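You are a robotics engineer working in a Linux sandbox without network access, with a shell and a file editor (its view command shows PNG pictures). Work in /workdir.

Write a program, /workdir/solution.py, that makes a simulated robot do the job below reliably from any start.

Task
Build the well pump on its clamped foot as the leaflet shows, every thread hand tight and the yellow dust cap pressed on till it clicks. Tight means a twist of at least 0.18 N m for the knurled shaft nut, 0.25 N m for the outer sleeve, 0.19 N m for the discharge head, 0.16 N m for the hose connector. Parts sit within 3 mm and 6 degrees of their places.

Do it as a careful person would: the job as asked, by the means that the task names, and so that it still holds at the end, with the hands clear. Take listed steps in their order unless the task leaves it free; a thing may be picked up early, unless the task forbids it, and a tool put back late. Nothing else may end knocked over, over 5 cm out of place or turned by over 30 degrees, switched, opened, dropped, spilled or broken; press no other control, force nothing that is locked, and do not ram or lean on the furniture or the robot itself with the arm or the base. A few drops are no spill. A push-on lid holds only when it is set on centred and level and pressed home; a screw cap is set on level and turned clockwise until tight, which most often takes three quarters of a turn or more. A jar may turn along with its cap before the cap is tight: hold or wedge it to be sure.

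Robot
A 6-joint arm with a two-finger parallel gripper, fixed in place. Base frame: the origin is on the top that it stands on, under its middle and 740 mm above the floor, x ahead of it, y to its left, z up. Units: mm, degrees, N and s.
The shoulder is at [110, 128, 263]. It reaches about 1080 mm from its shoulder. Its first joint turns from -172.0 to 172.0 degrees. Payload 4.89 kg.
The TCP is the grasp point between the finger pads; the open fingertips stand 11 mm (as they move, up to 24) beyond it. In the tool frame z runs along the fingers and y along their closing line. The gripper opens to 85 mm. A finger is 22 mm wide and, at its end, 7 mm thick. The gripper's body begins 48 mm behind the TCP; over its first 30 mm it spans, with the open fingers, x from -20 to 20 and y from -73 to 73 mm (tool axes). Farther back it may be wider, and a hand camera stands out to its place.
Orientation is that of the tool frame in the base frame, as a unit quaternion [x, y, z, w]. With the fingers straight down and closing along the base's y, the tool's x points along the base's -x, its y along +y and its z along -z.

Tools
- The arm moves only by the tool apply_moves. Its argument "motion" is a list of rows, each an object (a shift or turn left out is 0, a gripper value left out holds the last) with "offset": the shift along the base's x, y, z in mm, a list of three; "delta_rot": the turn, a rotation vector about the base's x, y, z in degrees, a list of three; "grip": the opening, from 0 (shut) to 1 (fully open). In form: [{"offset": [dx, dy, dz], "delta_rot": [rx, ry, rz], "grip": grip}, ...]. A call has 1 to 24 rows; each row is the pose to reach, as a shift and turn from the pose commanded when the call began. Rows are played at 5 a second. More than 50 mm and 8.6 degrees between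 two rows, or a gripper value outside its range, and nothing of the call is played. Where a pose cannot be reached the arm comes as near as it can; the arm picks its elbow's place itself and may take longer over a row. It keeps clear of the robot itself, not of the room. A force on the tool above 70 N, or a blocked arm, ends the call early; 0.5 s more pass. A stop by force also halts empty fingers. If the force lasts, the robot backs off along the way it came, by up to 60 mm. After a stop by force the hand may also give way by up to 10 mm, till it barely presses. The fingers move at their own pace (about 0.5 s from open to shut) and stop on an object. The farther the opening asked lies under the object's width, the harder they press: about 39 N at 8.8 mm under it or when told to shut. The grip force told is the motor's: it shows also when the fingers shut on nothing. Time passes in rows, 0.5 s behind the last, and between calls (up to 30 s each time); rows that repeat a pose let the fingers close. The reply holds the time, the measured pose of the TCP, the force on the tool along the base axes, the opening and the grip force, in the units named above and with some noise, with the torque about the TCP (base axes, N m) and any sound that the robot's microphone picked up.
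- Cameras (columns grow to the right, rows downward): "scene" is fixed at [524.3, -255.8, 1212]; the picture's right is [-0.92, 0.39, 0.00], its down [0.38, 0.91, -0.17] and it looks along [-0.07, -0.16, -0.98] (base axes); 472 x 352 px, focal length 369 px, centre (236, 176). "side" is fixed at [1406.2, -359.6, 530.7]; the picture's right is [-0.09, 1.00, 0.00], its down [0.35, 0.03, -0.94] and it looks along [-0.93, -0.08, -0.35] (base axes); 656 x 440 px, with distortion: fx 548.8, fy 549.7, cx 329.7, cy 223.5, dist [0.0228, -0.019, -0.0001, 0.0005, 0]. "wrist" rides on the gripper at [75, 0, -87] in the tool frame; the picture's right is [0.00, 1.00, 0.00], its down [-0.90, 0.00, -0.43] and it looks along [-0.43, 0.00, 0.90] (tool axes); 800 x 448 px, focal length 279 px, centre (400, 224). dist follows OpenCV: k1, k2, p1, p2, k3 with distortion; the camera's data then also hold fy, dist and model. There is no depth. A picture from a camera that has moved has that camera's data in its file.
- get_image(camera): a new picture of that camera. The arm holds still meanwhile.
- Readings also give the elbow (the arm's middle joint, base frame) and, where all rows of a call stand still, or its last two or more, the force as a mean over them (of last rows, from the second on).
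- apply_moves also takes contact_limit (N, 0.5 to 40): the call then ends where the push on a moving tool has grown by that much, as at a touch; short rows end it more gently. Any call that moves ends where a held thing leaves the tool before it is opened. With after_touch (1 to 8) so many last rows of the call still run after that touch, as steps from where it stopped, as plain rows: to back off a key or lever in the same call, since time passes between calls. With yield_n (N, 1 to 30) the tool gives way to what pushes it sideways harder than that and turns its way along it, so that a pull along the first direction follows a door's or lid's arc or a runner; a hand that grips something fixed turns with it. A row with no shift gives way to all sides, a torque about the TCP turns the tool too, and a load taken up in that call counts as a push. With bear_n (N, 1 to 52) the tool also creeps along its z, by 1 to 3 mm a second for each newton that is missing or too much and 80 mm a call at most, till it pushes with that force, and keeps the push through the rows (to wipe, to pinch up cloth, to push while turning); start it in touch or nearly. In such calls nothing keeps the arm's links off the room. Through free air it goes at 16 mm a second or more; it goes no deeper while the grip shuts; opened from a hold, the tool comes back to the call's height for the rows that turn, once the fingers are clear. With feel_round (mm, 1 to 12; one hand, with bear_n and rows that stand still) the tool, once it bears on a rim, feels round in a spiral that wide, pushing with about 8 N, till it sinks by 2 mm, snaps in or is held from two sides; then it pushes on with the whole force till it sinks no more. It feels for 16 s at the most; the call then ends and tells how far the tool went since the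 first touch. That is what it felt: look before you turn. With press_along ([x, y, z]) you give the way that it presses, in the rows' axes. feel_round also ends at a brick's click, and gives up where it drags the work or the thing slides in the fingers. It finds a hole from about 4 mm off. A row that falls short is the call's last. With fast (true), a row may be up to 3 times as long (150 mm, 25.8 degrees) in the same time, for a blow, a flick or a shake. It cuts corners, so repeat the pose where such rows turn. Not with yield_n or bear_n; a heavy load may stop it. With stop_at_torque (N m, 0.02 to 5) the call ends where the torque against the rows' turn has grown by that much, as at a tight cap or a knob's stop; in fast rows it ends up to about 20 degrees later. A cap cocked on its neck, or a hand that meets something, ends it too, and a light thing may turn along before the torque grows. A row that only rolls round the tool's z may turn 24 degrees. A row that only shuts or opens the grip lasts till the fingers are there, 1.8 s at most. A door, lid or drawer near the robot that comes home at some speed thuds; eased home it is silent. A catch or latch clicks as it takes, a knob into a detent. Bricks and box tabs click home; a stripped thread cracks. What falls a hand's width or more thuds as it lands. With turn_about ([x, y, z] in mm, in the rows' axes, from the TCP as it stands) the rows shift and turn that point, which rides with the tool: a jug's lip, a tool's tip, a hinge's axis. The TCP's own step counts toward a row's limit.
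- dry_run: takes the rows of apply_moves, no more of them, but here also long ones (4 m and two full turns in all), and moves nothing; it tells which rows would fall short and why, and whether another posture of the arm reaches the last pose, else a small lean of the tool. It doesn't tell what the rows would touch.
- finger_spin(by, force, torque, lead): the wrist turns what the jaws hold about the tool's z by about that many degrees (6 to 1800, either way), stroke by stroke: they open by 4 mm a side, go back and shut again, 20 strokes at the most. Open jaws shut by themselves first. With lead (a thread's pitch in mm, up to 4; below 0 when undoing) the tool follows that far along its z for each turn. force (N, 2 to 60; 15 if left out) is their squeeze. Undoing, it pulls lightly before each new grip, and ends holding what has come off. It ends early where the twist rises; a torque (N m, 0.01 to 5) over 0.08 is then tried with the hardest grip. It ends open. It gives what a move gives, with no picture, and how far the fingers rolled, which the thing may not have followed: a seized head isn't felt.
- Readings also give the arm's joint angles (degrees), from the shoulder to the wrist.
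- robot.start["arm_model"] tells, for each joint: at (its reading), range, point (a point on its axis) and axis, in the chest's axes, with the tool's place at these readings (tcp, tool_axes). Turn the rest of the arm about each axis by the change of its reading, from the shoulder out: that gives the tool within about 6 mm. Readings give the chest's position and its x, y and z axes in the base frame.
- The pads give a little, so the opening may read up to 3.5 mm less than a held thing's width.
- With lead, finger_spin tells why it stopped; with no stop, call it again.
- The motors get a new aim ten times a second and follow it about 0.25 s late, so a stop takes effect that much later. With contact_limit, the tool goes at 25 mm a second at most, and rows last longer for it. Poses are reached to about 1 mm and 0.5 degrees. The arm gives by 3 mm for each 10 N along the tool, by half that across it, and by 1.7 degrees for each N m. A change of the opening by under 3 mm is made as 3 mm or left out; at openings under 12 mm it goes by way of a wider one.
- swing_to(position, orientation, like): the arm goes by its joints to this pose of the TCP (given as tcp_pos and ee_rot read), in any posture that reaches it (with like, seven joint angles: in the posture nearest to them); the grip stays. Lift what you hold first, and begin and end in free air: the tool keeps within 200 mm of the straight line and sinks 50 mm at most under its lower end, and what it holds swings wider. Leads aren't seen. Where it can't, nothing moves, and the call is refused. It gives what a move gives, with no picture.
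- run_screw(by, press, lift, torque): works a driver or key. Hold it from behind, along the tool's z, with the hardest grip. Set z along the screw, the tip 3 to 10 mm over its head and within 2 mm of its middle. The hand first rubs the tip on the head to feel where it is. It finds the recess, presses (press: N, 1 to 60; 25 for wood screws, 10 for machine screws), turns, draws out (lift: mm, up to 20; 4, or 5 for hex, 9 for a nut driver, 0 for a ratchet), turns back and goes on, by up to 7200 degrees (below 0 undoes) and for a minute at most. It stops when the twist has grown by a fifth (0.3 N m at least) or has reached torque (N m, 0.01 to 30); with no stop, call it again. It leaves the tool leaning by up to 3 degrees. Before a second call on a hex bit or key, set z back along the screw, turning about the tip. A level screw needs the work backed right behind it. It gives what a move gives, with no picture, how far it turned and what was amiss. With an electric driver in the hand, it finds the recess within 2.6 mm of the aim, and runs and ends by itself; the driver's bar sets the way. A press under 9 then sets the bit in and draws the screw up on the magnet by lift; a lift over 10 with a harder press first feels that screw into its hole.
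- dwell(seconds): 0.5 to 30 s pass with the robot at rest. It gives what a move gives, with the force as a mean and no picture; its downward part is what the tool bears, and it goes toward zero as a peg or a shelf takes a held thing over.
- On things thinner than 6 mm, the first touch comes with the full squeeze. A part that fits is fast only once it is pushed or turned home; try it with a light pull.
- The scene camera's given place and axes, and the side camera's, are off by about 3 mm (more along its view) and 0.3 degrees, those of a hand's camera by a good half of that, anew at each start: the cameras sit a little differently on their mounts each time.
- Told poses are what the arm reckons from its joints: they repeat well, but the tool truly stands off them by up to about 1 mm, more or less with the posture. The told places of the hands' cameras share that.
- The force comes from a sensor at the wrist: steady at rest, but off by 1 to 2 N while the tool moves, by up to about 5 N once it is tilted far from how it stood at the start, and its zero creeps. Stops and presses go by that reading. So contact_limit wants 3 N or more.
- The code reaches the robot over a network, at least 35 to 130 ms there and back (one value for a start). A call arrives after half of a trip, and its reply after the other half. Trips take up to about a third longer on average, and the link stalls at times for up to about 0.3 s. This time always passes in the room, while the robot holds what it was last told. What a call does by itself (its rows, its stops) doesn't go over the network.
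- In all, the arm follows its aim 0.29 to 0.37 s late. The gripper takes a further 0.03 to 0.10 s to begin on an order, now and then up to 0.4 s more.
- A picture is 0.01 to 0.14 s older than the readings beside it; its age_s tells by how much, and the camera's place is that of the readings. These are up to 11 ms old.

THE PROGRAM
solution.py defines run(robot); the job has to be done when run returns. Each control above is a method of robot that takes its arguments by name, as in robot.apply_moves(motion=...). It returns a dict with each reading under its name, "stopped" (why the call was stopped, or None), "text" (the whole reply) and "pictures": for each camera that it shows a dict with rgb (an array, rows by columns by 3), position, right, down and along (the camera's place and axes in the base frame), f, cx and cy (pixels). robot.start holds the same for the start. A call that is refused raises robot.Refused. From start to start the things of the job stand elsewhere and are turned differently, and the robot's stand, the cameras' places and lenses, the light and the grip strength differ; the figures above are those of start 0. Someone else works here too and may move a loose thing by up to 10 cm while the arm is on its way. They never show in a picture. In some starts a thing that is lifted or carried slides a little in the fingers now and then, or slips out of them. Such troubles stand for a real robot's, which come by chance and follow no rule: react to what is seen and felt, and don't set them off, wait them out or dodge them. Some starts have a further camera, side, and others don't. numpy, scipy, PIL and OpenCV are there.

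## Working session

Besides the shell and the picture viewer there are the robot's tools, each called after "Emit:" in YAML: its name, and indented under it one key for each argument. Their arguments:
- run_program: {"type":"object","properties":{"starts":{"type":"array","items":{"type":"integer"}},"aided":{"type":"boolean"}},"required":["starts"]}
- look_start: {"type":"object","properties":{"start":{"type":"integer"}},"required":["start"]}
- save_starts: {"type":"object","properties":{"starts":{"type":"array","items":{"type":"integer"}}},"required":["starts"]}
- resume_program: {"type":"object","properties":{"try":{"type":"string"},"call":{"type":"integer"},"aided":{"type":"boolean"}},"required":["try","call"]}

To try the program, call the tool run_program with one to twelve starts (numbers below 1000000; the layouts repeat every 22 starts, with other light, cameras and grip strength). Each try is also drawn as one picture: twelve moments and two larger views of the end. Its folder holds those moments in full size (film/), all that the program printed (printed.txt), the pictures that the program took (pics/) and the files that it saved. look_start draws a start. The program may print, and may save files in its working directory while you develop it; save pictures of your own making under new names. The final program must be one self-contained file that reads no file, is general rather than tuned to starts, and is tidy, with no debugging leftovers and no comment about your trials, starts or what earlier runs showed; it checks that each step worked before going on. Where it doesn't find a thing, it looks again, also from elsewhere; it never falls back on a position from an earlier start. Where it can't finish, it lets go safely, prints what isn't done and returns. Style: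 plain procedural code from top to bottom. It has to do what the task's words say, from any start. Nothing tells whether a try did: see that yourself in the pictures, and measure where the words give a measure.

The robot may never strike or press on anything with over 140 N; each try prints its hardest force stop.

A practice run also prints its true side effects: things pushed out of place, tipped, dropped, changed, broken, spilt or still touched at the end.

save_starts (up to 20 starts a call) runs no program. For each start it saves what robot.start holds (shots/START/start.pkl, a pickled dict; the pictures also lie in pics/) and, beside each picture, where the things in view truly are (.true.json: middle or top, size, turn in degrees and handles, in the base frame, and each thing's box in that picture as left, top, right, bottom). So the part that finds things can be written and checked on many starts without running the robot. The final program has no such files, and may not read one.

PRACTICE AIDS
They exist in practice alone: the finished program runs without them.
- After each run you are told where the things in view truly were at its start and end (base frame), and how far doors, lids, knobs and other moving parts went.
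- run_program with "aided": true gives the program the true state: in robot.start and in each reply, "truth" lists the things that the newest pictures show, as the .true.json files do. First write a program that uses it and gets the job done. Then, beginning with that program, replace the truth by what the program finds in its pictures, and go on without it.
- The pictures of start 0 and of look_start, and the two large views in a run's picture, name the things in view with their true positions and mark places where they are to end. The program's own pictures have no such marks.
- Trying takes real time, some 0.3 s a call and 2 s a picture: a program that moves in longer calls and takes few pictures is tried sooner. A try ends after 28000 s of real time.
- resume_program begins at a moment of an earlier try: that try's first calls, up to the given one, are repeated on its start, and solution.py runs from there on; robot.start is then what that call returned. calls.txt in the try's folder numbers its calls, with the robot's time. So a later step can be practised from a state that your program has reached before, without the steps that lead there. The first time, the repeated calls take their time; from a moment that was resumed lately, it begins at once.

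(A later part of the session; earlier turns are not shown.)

View /workdir/runs/057_start220/film.png

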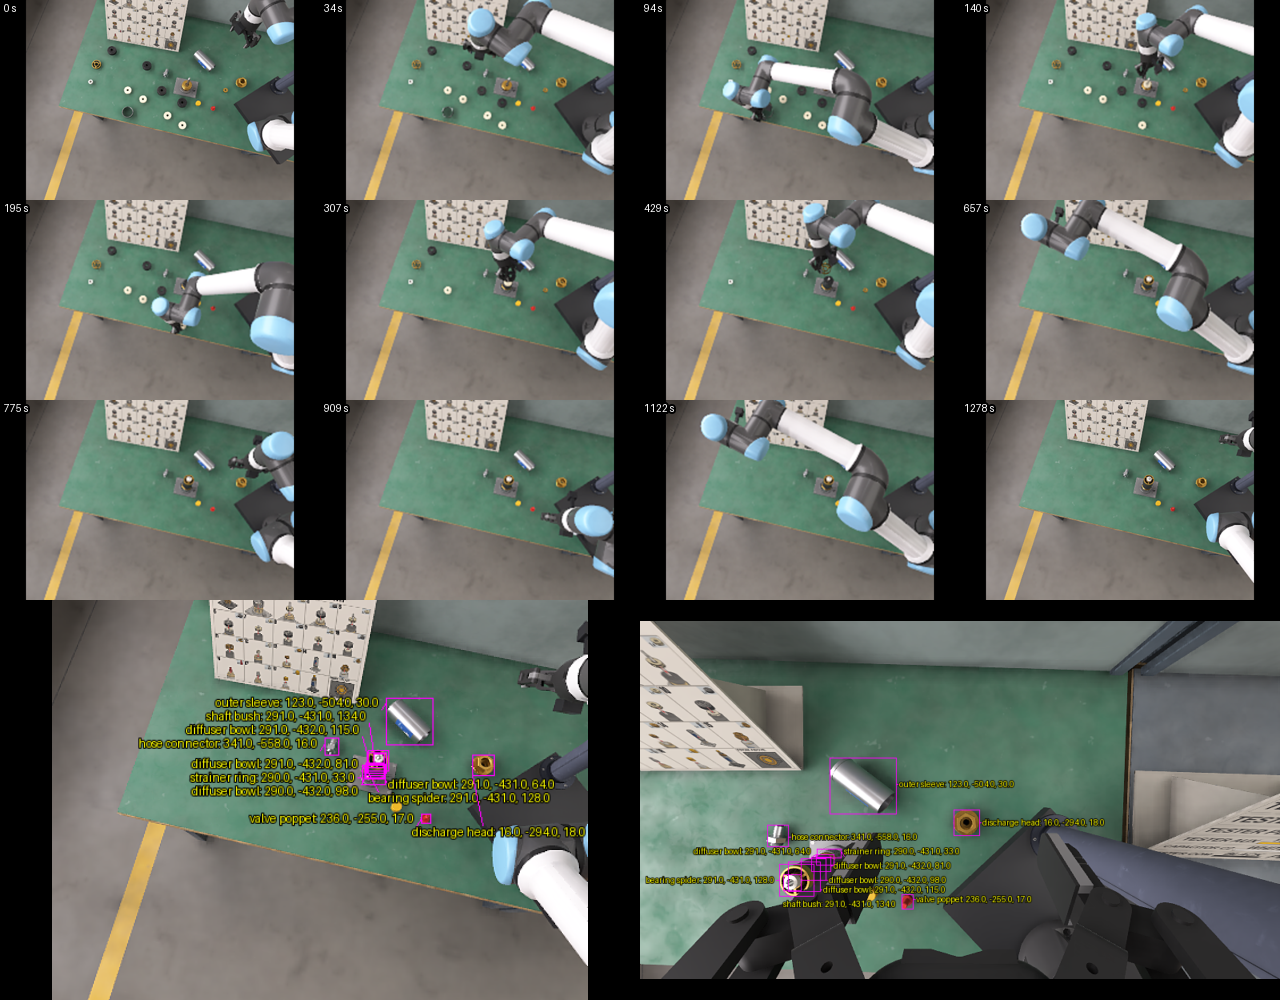

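View /workdir/tmp/ends_057.png

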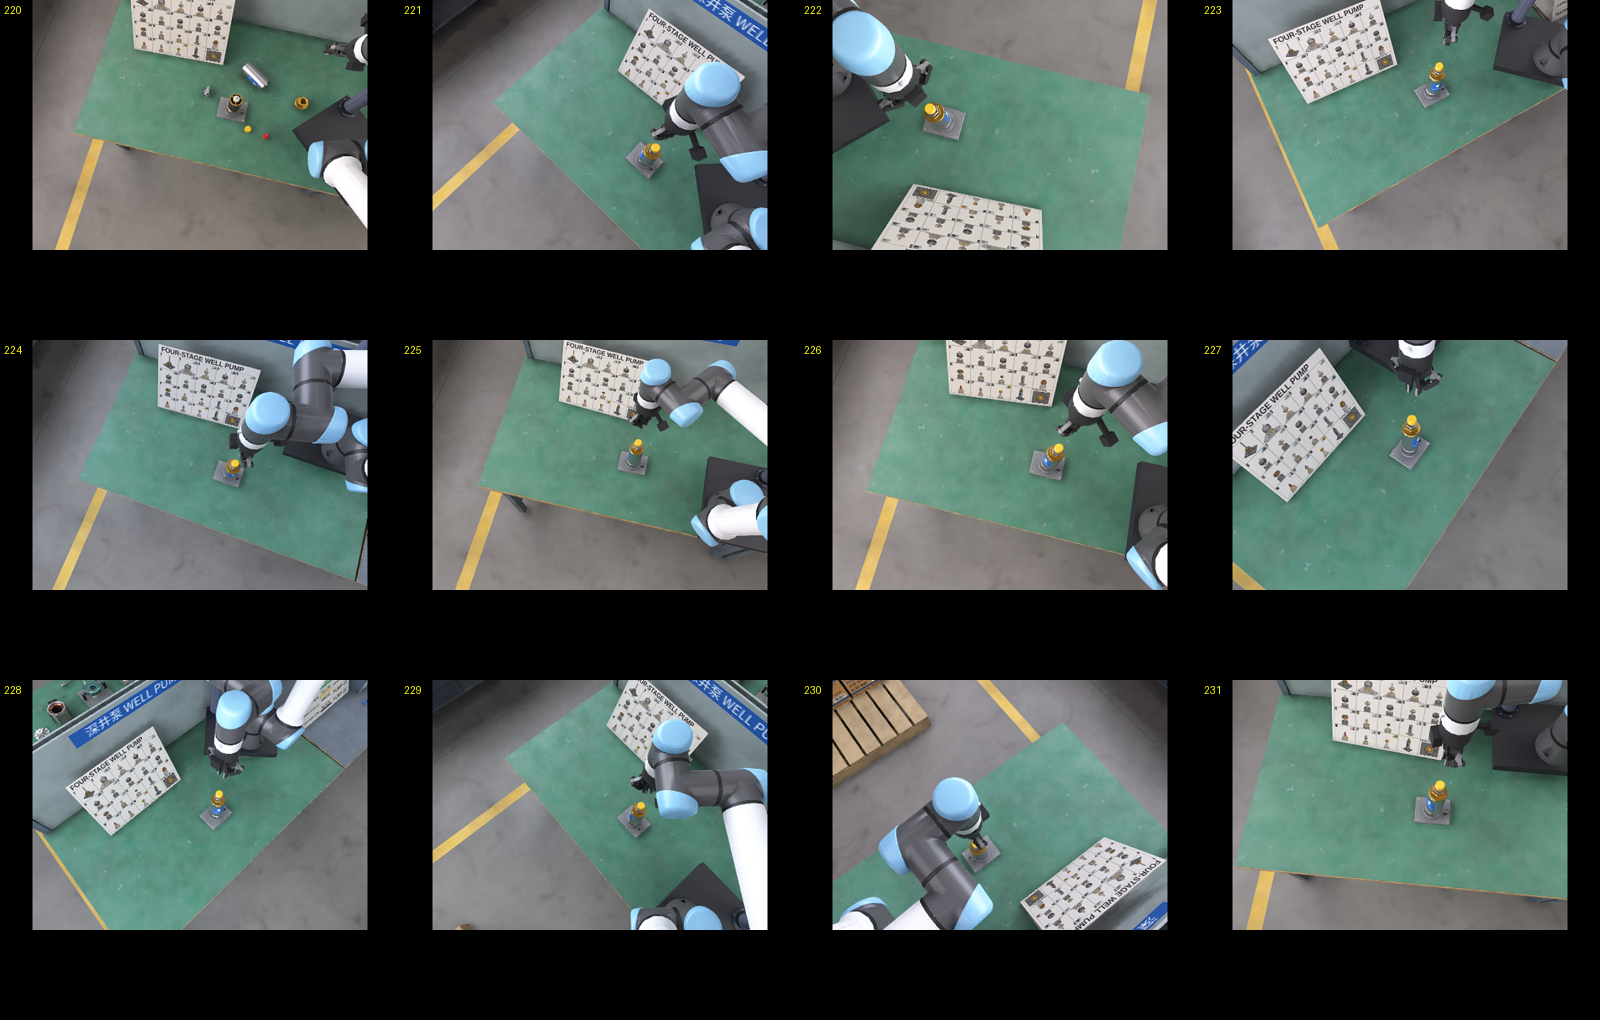

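```bash
cd /workdir && cmp solution.py tmp/final_057.py && wc -l solution.py src/*.py && cat src/60_fit.py
```

```text
  1909 solution.py
    20 src/00_head.py
    76 src/05_kinds.py
   113 src/10_geom.py
   111 src/20_room.py
   175 src/30_move.py
   131 src/40_see.py
    46 src/42_bench.py
   145 src/43_find.py
   199 src/44_survey.py
   212 src/46_fallen.py
    98 src/50_grasp.py
   258 src/55_handle.py
   362 src/60_fit.py
  3855 total

# ---------------------------------------------------------------- fitting the parts

def pump_top(cell):
    return max(stretch[2] for stretch in cell.pump)


def on_axis(cell, height, axes):
    return cell.foot[0] + UP * height, axes


def bring_over(cell, step):
    """Hold the part over the pump, on its axis. False if it didn't get there."""
    part, hover = cell.held, pump_top(cell) + 16
    part.aim = max([cell.foot[1] @ turn(UP * spin) for spin in range(0, 360, 60 if step.kind is IMPELLER else 15)],
                   key=lambda axes: room_for(cell, [on_axis(cell, height, axes) for height in (step.seat, hover)]))
    goal = tool_for(part, on_axis(cell, hover, part.aim))
    return travel(cell, goal) and glide(cell, goal) and holding(cell)


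def lower_to(cell, height, limit, slack):
    """Lower the held part to about this height, feeling round for the way in where it catches."""
    for _ in range(4):
        before = held_pose(cell)[0][2]
        feel_toward(cell, shifted(cell.aim, UP * (height - 4 - compose(cell.aim, cell.held.in_hand)[0][2])), limit)
        if holding(cell) and held_pose(cell)[0][2] > height + slack:
            play(cell, [cell.aim] * 2, bear_n=8, feel_round=2.5, press_along=[0, 0, -1])
            brief(cell, 'felt round')  #DBG
        if not holding(cell) or held_pose(cell)[0][2] < height + slack or before - held_pose(cell)[0][2] < 1:
            break
    return holding(cell) and held_pose(cell)[0][2] < height + slack


def rise(cell, margin=18):
    """Go straight up till the fingertips, and what they hold, are above the pump."""
    for _ in range(3):
        balls = moved_balls(carried_balls(cell.gap, cell.held), cell.aim)
        lacking = pump_top(cell) + margin - np.min(balls[:, 2] - balls[:, 3])
        if glide(cell, shifted(cell.aim, UP * max(0, lacking)), step=25):
            return


def leave_on_pump(cell, step):
    forget(cell, cell.held)
    release(cell)
    cell.pump = cell.pump + sections_of(step)


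def strike_from_pump(cell, kind):
    cell.pump = cell.pump[:-len(kind.outline)]


def reach_for(cell, part, height):
    """Bring the open fingers round a part that is on the pump with its lower end at this height."""
    goal = tool_for(part, on_axis(cell, height, part.aim))
    if np.linalg.norm(goal[0] - cell.aim[0]) > 12 or abs(cell.gap - part.open_gap) > 12:
        rise(cell)
        glide(cell, shifted(goal, UP * (cell.aim[0][2] - goal[0][2])), part.open_gap)
        feel_toward(cell, goal, 8)
    else:
        glide(cell, goal, part.open_gap)


def take_back(cell, part):
    """Grip the part between the fingers, which didn't sit right, to lift it off the pump again."""
    set_gap(cell, max(0, part.width - 12))
    cell.held = part
    if not holding(cell):
        cell.held = None
        raise Unfinished(f"the {part.kind.name} doesn't sit right and can't be taken off")
    strike_from_pump(cell, part.kind)
    cell.parts.append(part)


def feel_top(cell, step, margin=18):
    """How far above its due height the fingertips, on either side of the pump's axis, meet the part fitted last."""
    lean = -30 if step.leans is ASLANT else 0
    axes = hand_rotation(bearing(cell.aim[1][:, 1]) - 90, lean)
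    tips = axes @ [-11 if lean else 0, 0, fingertip(step.feeler)]
    cell.due = cell.foot[0] + UP * (step.seat + step.kind.height) - tips, axes
    rise(cell, margin)
    glide(cell, shifted(cell.due, UP * (pump_top(cell) + margin - step.seat - step.kind.height)), step.feeler, step=20)
    feel_toward(cell, shifted(cell.due, -UP * 5), 4)
    log('  top', proud(cell))  #DBG
    return proud(cell)


def proud(cell):
    return cell.tool[0][2] - cell.due[0][2]


def press(cell, most):
    """Push straight down, step by step, up to this force or till something clicks in."""
    clicks = cell.clicks
    for _ in range(70):
        if cell.force[2] > most or cell.clicks > clicks:
            break
        play(cell, [shifted(cell.aim, -UP * np.clip((most - cell.force[2]) / 15, 0.8, 2.5))])
    log('  pressed', proud(cell), cell.force, cell.clicks)  #DBG


def set_on(cell, step):
    """Bring the held part down onto the pump as far as it goes, and let go of it there. False if it isn't on."""
    cell.clicks = 0
    arrived = bring_over(cell, step)
    if not (arrived and lower_to(cell, step.entered, step.push, step.slack)):
        may_be_threaded = arrived and step.finish is screw_home and held_pose(cell)[0][2] < step.entered + 12
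        return (may_be_threaded or not holding(cell)) and over_pump(cell) and sits_as_set_on(cell, step)
    if step.finish is press_home:
        feel_toward(cell, shifted(cell.aim, UP * (step.seat - 3 - held_pose(cell)[0][2])), 25)
        brief(cell, 'pushed')  #DBG
        cell.foot = shifted(cell.foot, np.clip(held_pose(cell)[0] - cell.foot[0], -1.5, 1.5) * [0.35, 0.35, 0])
    leave_on_pump(cell, step)
    return True


def over_pump(cell):
    return cell.foot is not None and np.linalg.norm((cell.tool[0] - cell.foot[0])[:2]) < 60


def has_fallen_off(cell, step, height):
    """Whether the height felt shows that the part set on last isn't on the pump. If so, it is noted as dropped."""
    if height >= step.seat - (1.2 if step.kind is CAP else 3.3):
        return False
    log('FALLEN OFF', step.kind.name, height - step.seat)  #DBG
    cell.dropped.add(step.kind.name)
    strike_from_pump(cell, step.kind)
    return True


def sits_as_set_on(cell, step):
    """Let go of a part that slid in the fingers or out of them over the pump, and feel whether it sits right all the same."""
    part = cell.held
    log('LOST OVER PUMP', holding(cell), part.kind.name)  #DBG
    leave_on_pump(cell, step)
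    height = step.seat + feel_top(cell, step, 22 + part.kind.height)
    if has_fallen_off(cell, step, height):
        return False
    if height > step.entered + step.slack:
        reach_for(cell, part, height)
        take_back(cell, part)
        return False
    return True


def press_home(cell, step, part):
    """Press a part that is tight on the shaft to its seat with the fingertips. One that stays proud is taken off."""
    feel_top(cell, step)
    press(cell, 35)
    if proud(cell) > 0.6:
        press(cell, 55)
    height = step.seat + proud(cell)
    if height < step.seat + 1.5:
        return True
    reach_for(cell, part, height)
    take_back(cell, part)
    return False


def twist_reading(cell, count):
    """The mean clockwise twist that the hand gives, as the wrist reads it."""
    readings = []
    for _ in range(count):
        readings.append(cell.reply["ft_torque"][2])
        note(cell, cell.robot.dwell(seconds=0.5))
    return np.mean(readings)


def tighten(cell, width, twist):
    """Grip hard and turn clockwise, degree by degree, up to this twist or till the fingers slip. Gives the twist reached."""
    open_gap, zero = cell.gap, twist_reading(cell, 8)
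    set_gap(cell, max(0, width - 14))
    readings = []
    while len(readings) < 40 and sum(readings[-3:]) < 3 * twist and max(readings, default=0) < twist + 0.2:
        play(cell, [(cell.aim[0], turn(-UP * (0.6 if len(readings) < 3 else 1.3)) @ cell.aim[1])])
        readings.append(cell.reply["ft_torque"][2] - zero)
    reached = np.mean(readings[-15:]) if len(readings) == 40 else max(np.mean(readings[-3:]), readings[-1] - 0.15)
    log('  twist', np.array(readings), reached, zero, cell.gap)  #DBG
    set_gap(cell, open_gap)
    return reached


def spin(cell, by, **options):
    """Turn what the fingers are round, stroke by stroke. Gives how many turns they rolled."""
    note(cell, cell.robot.finger_spin(by=by, **options))
    cell.aim = cell.tool
    brief(cell, 'spin')  #DBG
    return abs(cell.reply.get("fingers rolled", by)) / 360


def run_down(cell, step, part, height):
    """Spin a threaded part down from this height till it resists."""
    left = (height - step.seat) / step.pitch
    while left > -1.5:
        reach_for(cell, part, step.seat + max(0, left) * step.pitch)
        left -= max(0.2, spin(cell, 360 if left < 2 else 720, lead=step.pitch, torque=step.spin, force=15))
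        if cell.reply["stopped"]:
            break
    reach_for(cell, part, step.seat + max(0, left) * step.pitch)


def misses_thread(cell, step, part):
    """Whether a part whose ends look alike has slid to its seat unturned. If so, it is taken off to be turned over."""
    height = step.seat + feel_top(cell, step)
    if height > step.seat + 2:
        return False
    if not has_fallen_off(cell, step, height):
        reach_for(cell, part, height)
        take_back(cell, part)
        cell.wrong_way_up = True
    return True


def screw_home(cell, step, part):
    """Run a threaded part down and make it hand tight. One that jams is undone and taken off."""
    height = step.entered
    if step.kind.ends == "alike" and step.kind.name in cell.dropped and misses_thread(cell, step, part):
        return False
    for _ in range(3):
        run_down(cell, step, part, height)
        on_flats = step.kind is CONNECTOR and go_to_flats(cell, step)
        tight = tighten(cell, 32 if on_flats else part.width, step.twist) >= step.least + 0.015
        height = step.seat + feel_top(cell, step)
        if has_fallen_off(cell, step, height):
            return False
        if tight and height < step.seat + 2.2:
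            return True
        if tight:
            break
    reach_for(cell, part, height)
    spin(cell, -min(1800, 360 * (max(0, step.entered - height) / step.pitch + 1)), lead=-step.pitch, force=40)
    take_back(cell, part)
    return False


def go_to_flats(cell, step):
    """Bring the open fingers beside two flats of the connector's hexagon. False if they stay at its barb."""
    barb, gap, yaw = cell.aim, cell.gap, bearing(cell.aim[1][:, 1]) - 90
    rise(cell)
    view = look_from(cell, cell.foot[0] + UP * (pump_top(cell) + 160), (yaw, yaw - 30, yaw + 30), (-25, -10))
    grip = barb
    if view is not None:
        corner = corner_bearing(view, cell.foot[0] + UP * (step.seat + 20), 17.3, (1, 0, -1))
        log('  flats', corner); tru(cell, CONNECTOR.name)  #DBG
        grip, gap = (cell.foot[0] + UP * (step.seat + 11 + fingertip(32)), hand_rotation(yaw + wrap(corner - yaw, 60))), 52
    if travel(cell, shifted(grip, UP * 50), gap):
        feel_toward(cell, grip, 8)
    return view is not None


def snap_home(cell, step, part):
    """Press the cap on till it clicks. If it doesn't, it is taken off."""
    if has_fallen_off(cell, step, step.seat + feel_top(cell, step)):
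        return False
    press(cell, 25 if cell.clicks else 56)
    height = step.seat + proud(cell)
    if cell.clicks and height < step.seat + 2:
        return True
    reach_for(cell, part, height)
    take_back(cell, part)
    return False


# ---------------------------------------------------------------- the job

def step_for(kind, seat, leans, feeler, finish=None, **more):
    """One step of the leaflet.

    seat: the height of the fitted part's lower end; entered, slack: how low it goes freely, and how much may lack
    leans: how the hand may lean as it carries the part; push: the force that counts as touching down
    feeler: the opening at which the fingertips meet the part's top; finish: what brings it home once it is set on
    pitch, spin: its thread, and the twist that ends running it down; twist, least: the twist aimed at and the one asked
    """
    usual = dict(entered=seat, slack={None: 2, press_home: 6, screw_home: 4.5, snap_home: 2}[finish], push=6)
    return SimpleNamespace(kind=kind, seat=seat, leans=leans, feeler=feeler, finish=finish, **{**usual, **more})


ASLANT, STRAIGHT = (-25, -35, -45), (0,)
STAGES = [(step_for(IMPELLER, 57 + 17 * stage, ASLANT, 20, press_home, entered=128, push=12),
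           step_for(BOWL, 54 + 17 * stage, ASLANT, 36)) for stage in range(4)]
STEPS = [step_for(RING, 22, ASLANT, 56),
         *[step for stage in STAGES for step in stage],
         step_for(SPIDER, 122, ASLANT, 44),
         step_for(BUSH, 124.5, ASLANT, 13, press_home, entered=129, push=10),
         step_for(NUT, 142, STRAIGHT, 12, screw_home, entered=150.5, pitch=1.25, spin=0.2, twist=0.27, least=0.18),
         step_for(SLEEVE, 44, STRAIGHT, 50, screw_home, entered=50, pitch=1.5, spin=0.35, twist=0.4, least=0.25),
         step_for(HEAD, 158.7, STRAIGHT, 28, screw_home, entered=163, push=8, pitch=1.5, spin=0.25, twist=0.3, least=0.19),
         step_for(POPPET, 173.5, STRAIGHT, 0, push=12),
         step_for(CONNECTOR, 186, STRAIGHT, 12, screw_home, entered=191, pitch=1.5, spin=0.15, twist=0.29, least=0.16),
         step_for(CAP, 214.5, STRAIGHT, 0, snap_home, entered=216)]


def fit(cell, step):
    """Fit the held part. False if it isn't in its place."""
    part = cell.held
    return set_on(cell, step) and (step.finish is None or step.finish(cell, step, part))


def clear_hand(cell):
    """After something didn't work: lift the hand and set down what it holds. True if all parts' places are still known."""
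    if holding(cell) and over_pump(cell):
        rise(cell)
    if holding(cell) and put_back(cell):
        return True
    if holding(cell):
        raise Unfinished(f"there is no place to set the {cell.held.kind.name} down")
    if cell.held is not None:
        log('LOST', cell.held.kind.name)  #DBG
        cell.dropped.add(cell.held.kind.name)
        forget(cell, cell.held)
        release(cell)
    if over_pump(cell):
        rise(cell)
    set_gap(cell, 85)
    return False


def carry_out(cell, step):
    cell.surveyed = False
    for attempt in range(10):
        cell.doubt = False
        if (attempt > 0 or make_room(cell)) and fetch(cell, step) and fit(cell, step):
            rise(cell)
            return
        log('RETRY')  #DBG
        if attempt >= 2:
            cell.dropped.add(step.kind.name)
        if not clear_hand(cell):
            take_stock(cell, widely=attempt >= 3)
            cell.surveyed = True
    raise Unfinished(f"the {step.kind.name} couldn't be fitted")


def stand_clear(cell):
    """Let go, on the bench if something is still held, and lift the hand away."""
    if holding(cell) and over_pump(cell):
        rise(cell)
        glide(cell, shifted(cell.aim, unit((SHOULDER - cell.aim[0]) * [1, 1, 0]) * 150))
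    if holding(cell) and not put_back(cell):
        feel_toward(cell, shifted(cell.aim, -UP * cell.aim[0][2]), 5)
    cell.held = None
    set_gap(cell, min(85, cell.gap + 14))
    if over_pump(cell):
        rise(cell)
    glide(cell, raised(cell.aim, 400))


def run(robot):
    cell = open_cell(robot)
    try:
        look_round(cell)
        take_stock(cell)
        while cell.steps:
            carry_out(cell, cell.steps[0])
            cell.steps.pop(0)
            save_state(cell)  #DBG
        print("The pump is built.")
    except (Unfinished, robot.Refused, ValueError) as reason:
        import traceback; traceback.print_exc(file=__import__('sys').stdout)  #DBG
        print(f"Stopped: {reason}. Not fitted:", ", ".join(step.kind.name for step in cell.steps))
    stand_clear(cell)
    print(' ' * 3000)  #DBG
```

```bash
cd /workdir && ls; ls -d */057_start223 2>/dev/null; d=$(ls -d */057_start223); grep -n -i "force\|stop" $d/calls.txt | head -40; cat $d/printed.txt
```

```text
ex
mk
mkfinal
pics
pr
runs
shots
sm
solution.py
src
start0
tb.py
tmp
runs/057_start223
The pump is built.
```

```bash
cd /workdir && ls runs/057_start223; wc -l runs/057_start223/calls.txt; head -5 runs/057_start223/calls.txt | cut -c1-300; cat src/30_move.py; sed -n 320,340p runs/057_start220/calls.txt | cut -c1-260
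```

```text
calls.txt
film
film.png
pics
printed.txt
solution.py
764 runs/057_start223/calls.txt
1 2.7 s apply_moves
2 4.3 s apply_moves
3 5.6 s apply_moves
4 6.7 s apply_moves
5 6.8 s get_image

# ---------------------------------------------------------------- moving

ROUTE_HEIGHTS = ((0, 0), (110, 110), (150, 150), (110, 250), (200, 200), (150, 300), (250, 250), (300, 300), (350, 350),
                 (420, 420), (520, 520))


def note(cell, reply):
    cell.reply = reply
    cell.tool = np.array(reply["tcp_pos"], float), Rotation.from_quat(reply["ee_rot"]).as_matrix()
    cell.force = np.array(reply["contact_force"], float)
    cell.gap = float(reply["finger_gap"])
    cell.clicks += any(line.startswith("heard") and ("snap" in line or "click" in line) for line in reply["text"].split("\n"))


def rows_for(cell, poses):
    return [{"offset": (place - cell.aim[0]).tolist(), "delta_rot": turn_between(cell.aim[1], axes).tolist()}
            for place, axes in poses]


def control_allows(cell, poses):
    """Whether the arm's control would let the tool run through these poses. It is asked where they pass near the mast."""
    postures = [arm_joints(pose) for pose in poses]
    if all(joints is not None and mast_room(link_balls(joints)) > 10 for joints in postures):
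        return True
    rows = rows_for(cell, [poses[round(k)] for k in np.linspace(0, len(poses) - 1, min(24, len(poses)))])
    for before, row in zip(rows, rows[1:]):
        spin = np.array(row["delta_rot"])
        if np.linalg.norm(spin - before["delta_rot"]) > 180:
            row["delta_rot"] = (spin - 360 * unit(spin)).tolist()
    verdict = cell.robot.dry_run(motion=rows)["text"]
    log('dry', poses[-1][0], round(np.linalg.norm(rows[-1]["delta_rot"])), verdict[:130])  #DBG
    return "the robot's body" not in verdict


def play(cell, poses, gap=None, **options):
    """Run the tool through these poses. False if something stopped it."""
    for first in range(0, len(poses), 20):
        chunk = poses[first:first + 20]
        rows = rows_for(cell, chunk)
        if gap is not None:
            rows = [dict(row, grip=float(np.clip(gap / 85, 0, 1))) for row in rows]
        note(cell, cell.robot.apply_moves(motion=rows, **options))
        log_move(cell, options)  #DBG
        stopped = cell.reply["stopped"] or "out of reach" in cell.reply["text"]
        cell.aim = cell.tool if stopped or "bear_n" in options else chunk[-1]
        if stopped:
            return False
    return True


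def trim_aim(cell):
    """In free air, draw the reckoned commanded pose toward the measured one; the joints' sticking averages out."""
    spin = turn_between(cell.aim[1], cell.tool[1])
    cell.aim = cell.aim[0] + 0.4 * (cell.tool[0] - cell.aim[0]), turn(0.4 * spin) @ cell.aim[1]


def glide(cell, goal, gap=None, step=40):
    """A straight move through free air."""
    arrived = play(cell, line_between(cell.aim, goal, step, 8) + [goal], gap)
    trim_aim(cell)
    return arrived


def feel_toward(cell, goal, limit):
    """A slow straight move that ends at a push of this many newtons. False if it touched something."""
    return play(cell, line_between(cell.aim, goal, 10, 4), contact_limit=limit)


def set_gap(cell, gap):
    play(cell, [cell.aim] * 2, gap)


def carried_balls(gap, held):
    balls = hand_balls(gap)
    return balls if held is None else np.vstack([balls, moved_balls(part_balls(held.kind), held.in_hand)])


def overhang_of(held):
    """From the fingers to the far end of a sleeve gripped so near its other end that it may swing down; else zero."""
    if held is None or held.kind is not SLEEVE or abs(held.pose[1][2, 2]) > 0.5:
        return np.zeros(3)
    axis = held.in_hand[1][:, 2]
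    off_middle = held.in_hand[0] @ axis + SLEEVE.height / 2
    return axis * (off_middle + np.sign(off_middle) * SLEEVE.height / 2) * (abs(off_middle) > 38)


def hanging_balls(cell):
    """The places that the held part may swing down to, in the tool frame."""
    out = overhang_of(cell.held)
    down = -cell.aim[1][2] * np.linalg.norm(out)
    return [ball_row((0, 0, 0), end, 30) for end in (down, (out + down) / np.sqrt(2)) if out.any()]


def raised(pose, height):
    """The pose lifted to this height, and drawn toward the robot as far as the reach asks."""
    inward = unit((SHOULDER - pose[0]) * [1, 1, 0])
    for pull in range(0, 300, 20):
        higher = shifted(pose, UP * max(0, height - pose[0][2]) + inward * pull)
        if arm_joints(higher) is not None:
            return higher
    return pose


def swing_between(start, end):
    """Poses on the way from start to end on which every joint turns evenly."""
    first, last = arm_joints(start), arm_joints(end)
    if first is None or last is None:
        return line_between(start, end, 40, 7)
    for count in range(1 + int(np.abs(last - first).max() / 7), 200):
        poses = [start] + [arm_chain(first + (last - first) * k / count)[0] for k in range(1, count)] + [end]
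        if all(len(line_between(a, b, 45, 8)) == 1 for a, b in zip(poses, poses[1:])):
            return poses[1:]


def find_route(cell, goal, balls, solids, then):
    """The lowest way to goal that keeps well clear of everything and can go on to the poses in then; None if there is none."""
    start, best, best_room = cell.aim, None, 2.0
    for heights in ROUTE_HEIGHTS:
        leave, arrive = raised(start, heights[0]), raised(goal, heights[1])
        across = swing_between(leave, arrive)
        ends = [line_between(start, leave, 40, 8), line_between(arrive, goal, 40, 8)]
        route = (ends[0] if leave[0][2] > start[0][2] else []) + across + ends[1]
        room = route_room([leave] + across, np.vstack([balls] + hanging_balls(cell)), solids, 25)
        room = min(room, 5 * route_room([start] + ends[0], balls, solids, 5),
                   5 * route_room([arrive] + ends[1], balls, solids, 5))
        if room > best_room + 1 and control_allows(cell, route + then):
            best, best_room = route, room
        if best_room >= 24:
            break
    return best


def route_room(poses, balls, solids, enough):
    """The least room along a way, counted up to enough."""
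    room = enough
    for start, end in zip(poses, poses[1:]):
        for pose in line_between(start, end, 20, 5):
            room = min(room, room_at(pose, balls, solids), np.min(moved_balls(balls, pose)[:, 2]) + 5)
            if room < 0:
                return room
    return room


def ease_out(cell, balls, solids):
    """From a cramped pose, make the short move that gains the most room."""
    level = turn_between(cell.aim[1], hand_rotation(bearing(cell.aim[1][:, 1]) - 90))
    goals = [(cell.aim[0] + shift, turn(level * share) @ cell.aim[1])
             for shift in grid((0, -25, 25), (0, -25, 25), (25, 0)) for share in (0, 0.3)]

    def merit(goal):
        rooms = [min(room_at(pose, balls, solids), 15) for pose in line_between(cell.aim, goal, 8, 4)]
        return min(rooms) + rooms[-1]

    log('easing out', cell.aim[0], room_at(cell.aim, balls, solids))  #DBG
    for goal in sorted(goals, key=merit, reverse=True):
        if control_allows(cell, [goal]):
            feel_toward(cell, goal, 10)
            return


def travel(cell, goal, gap=None, then=()):
    """Go to a pose on a planned way. False if the arm didn't get there or lost its load."""
    balls, solids = carried_balls(max(cell.gap, gap or 0), cell.held), all_solids(cell, cell.held)
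    route = find_route(cell, goal, balls, solids, list(then))
    if route is None and room_at(cell.aim, balls, solids) < 8:
        ease_out(cell, balls, solids)
        route = find_route(cell, goal, balls, solids, list(then))
    if route is None:
        log('no route', cell.aim[0], goal[0])  #DBG
        return False
    arrived = play(cell, route, gap)
    trim_aim(cell)
    return arrived and np.linalg.norm(cell.tool[0] - goal[0]) < 8

320 492.6 s apply_moves
321 492.6 s get_image
322 492.8 s dry_run
323 496.2 s apply_moves
324 498.7 s apply_moves
325 499.9 s apply_moves
326 501.0 s apply_moves
327 501.0 s get_image
328 502.3 s apply_moves
329 506.2 s apply_moves
330 507.2 s apply_moves
331 508.9 s apply_moves
332 510.1 s apply_moves
333 511.1 s apply_moves
334 513.6 s finger_spin
335 514.6 s apply_moves
336 515.7 s apply_moves
337 517.1 s apply_moves
338 518.1 s dwell
339 519.2 s dwell
340 520.2 s dwell
```

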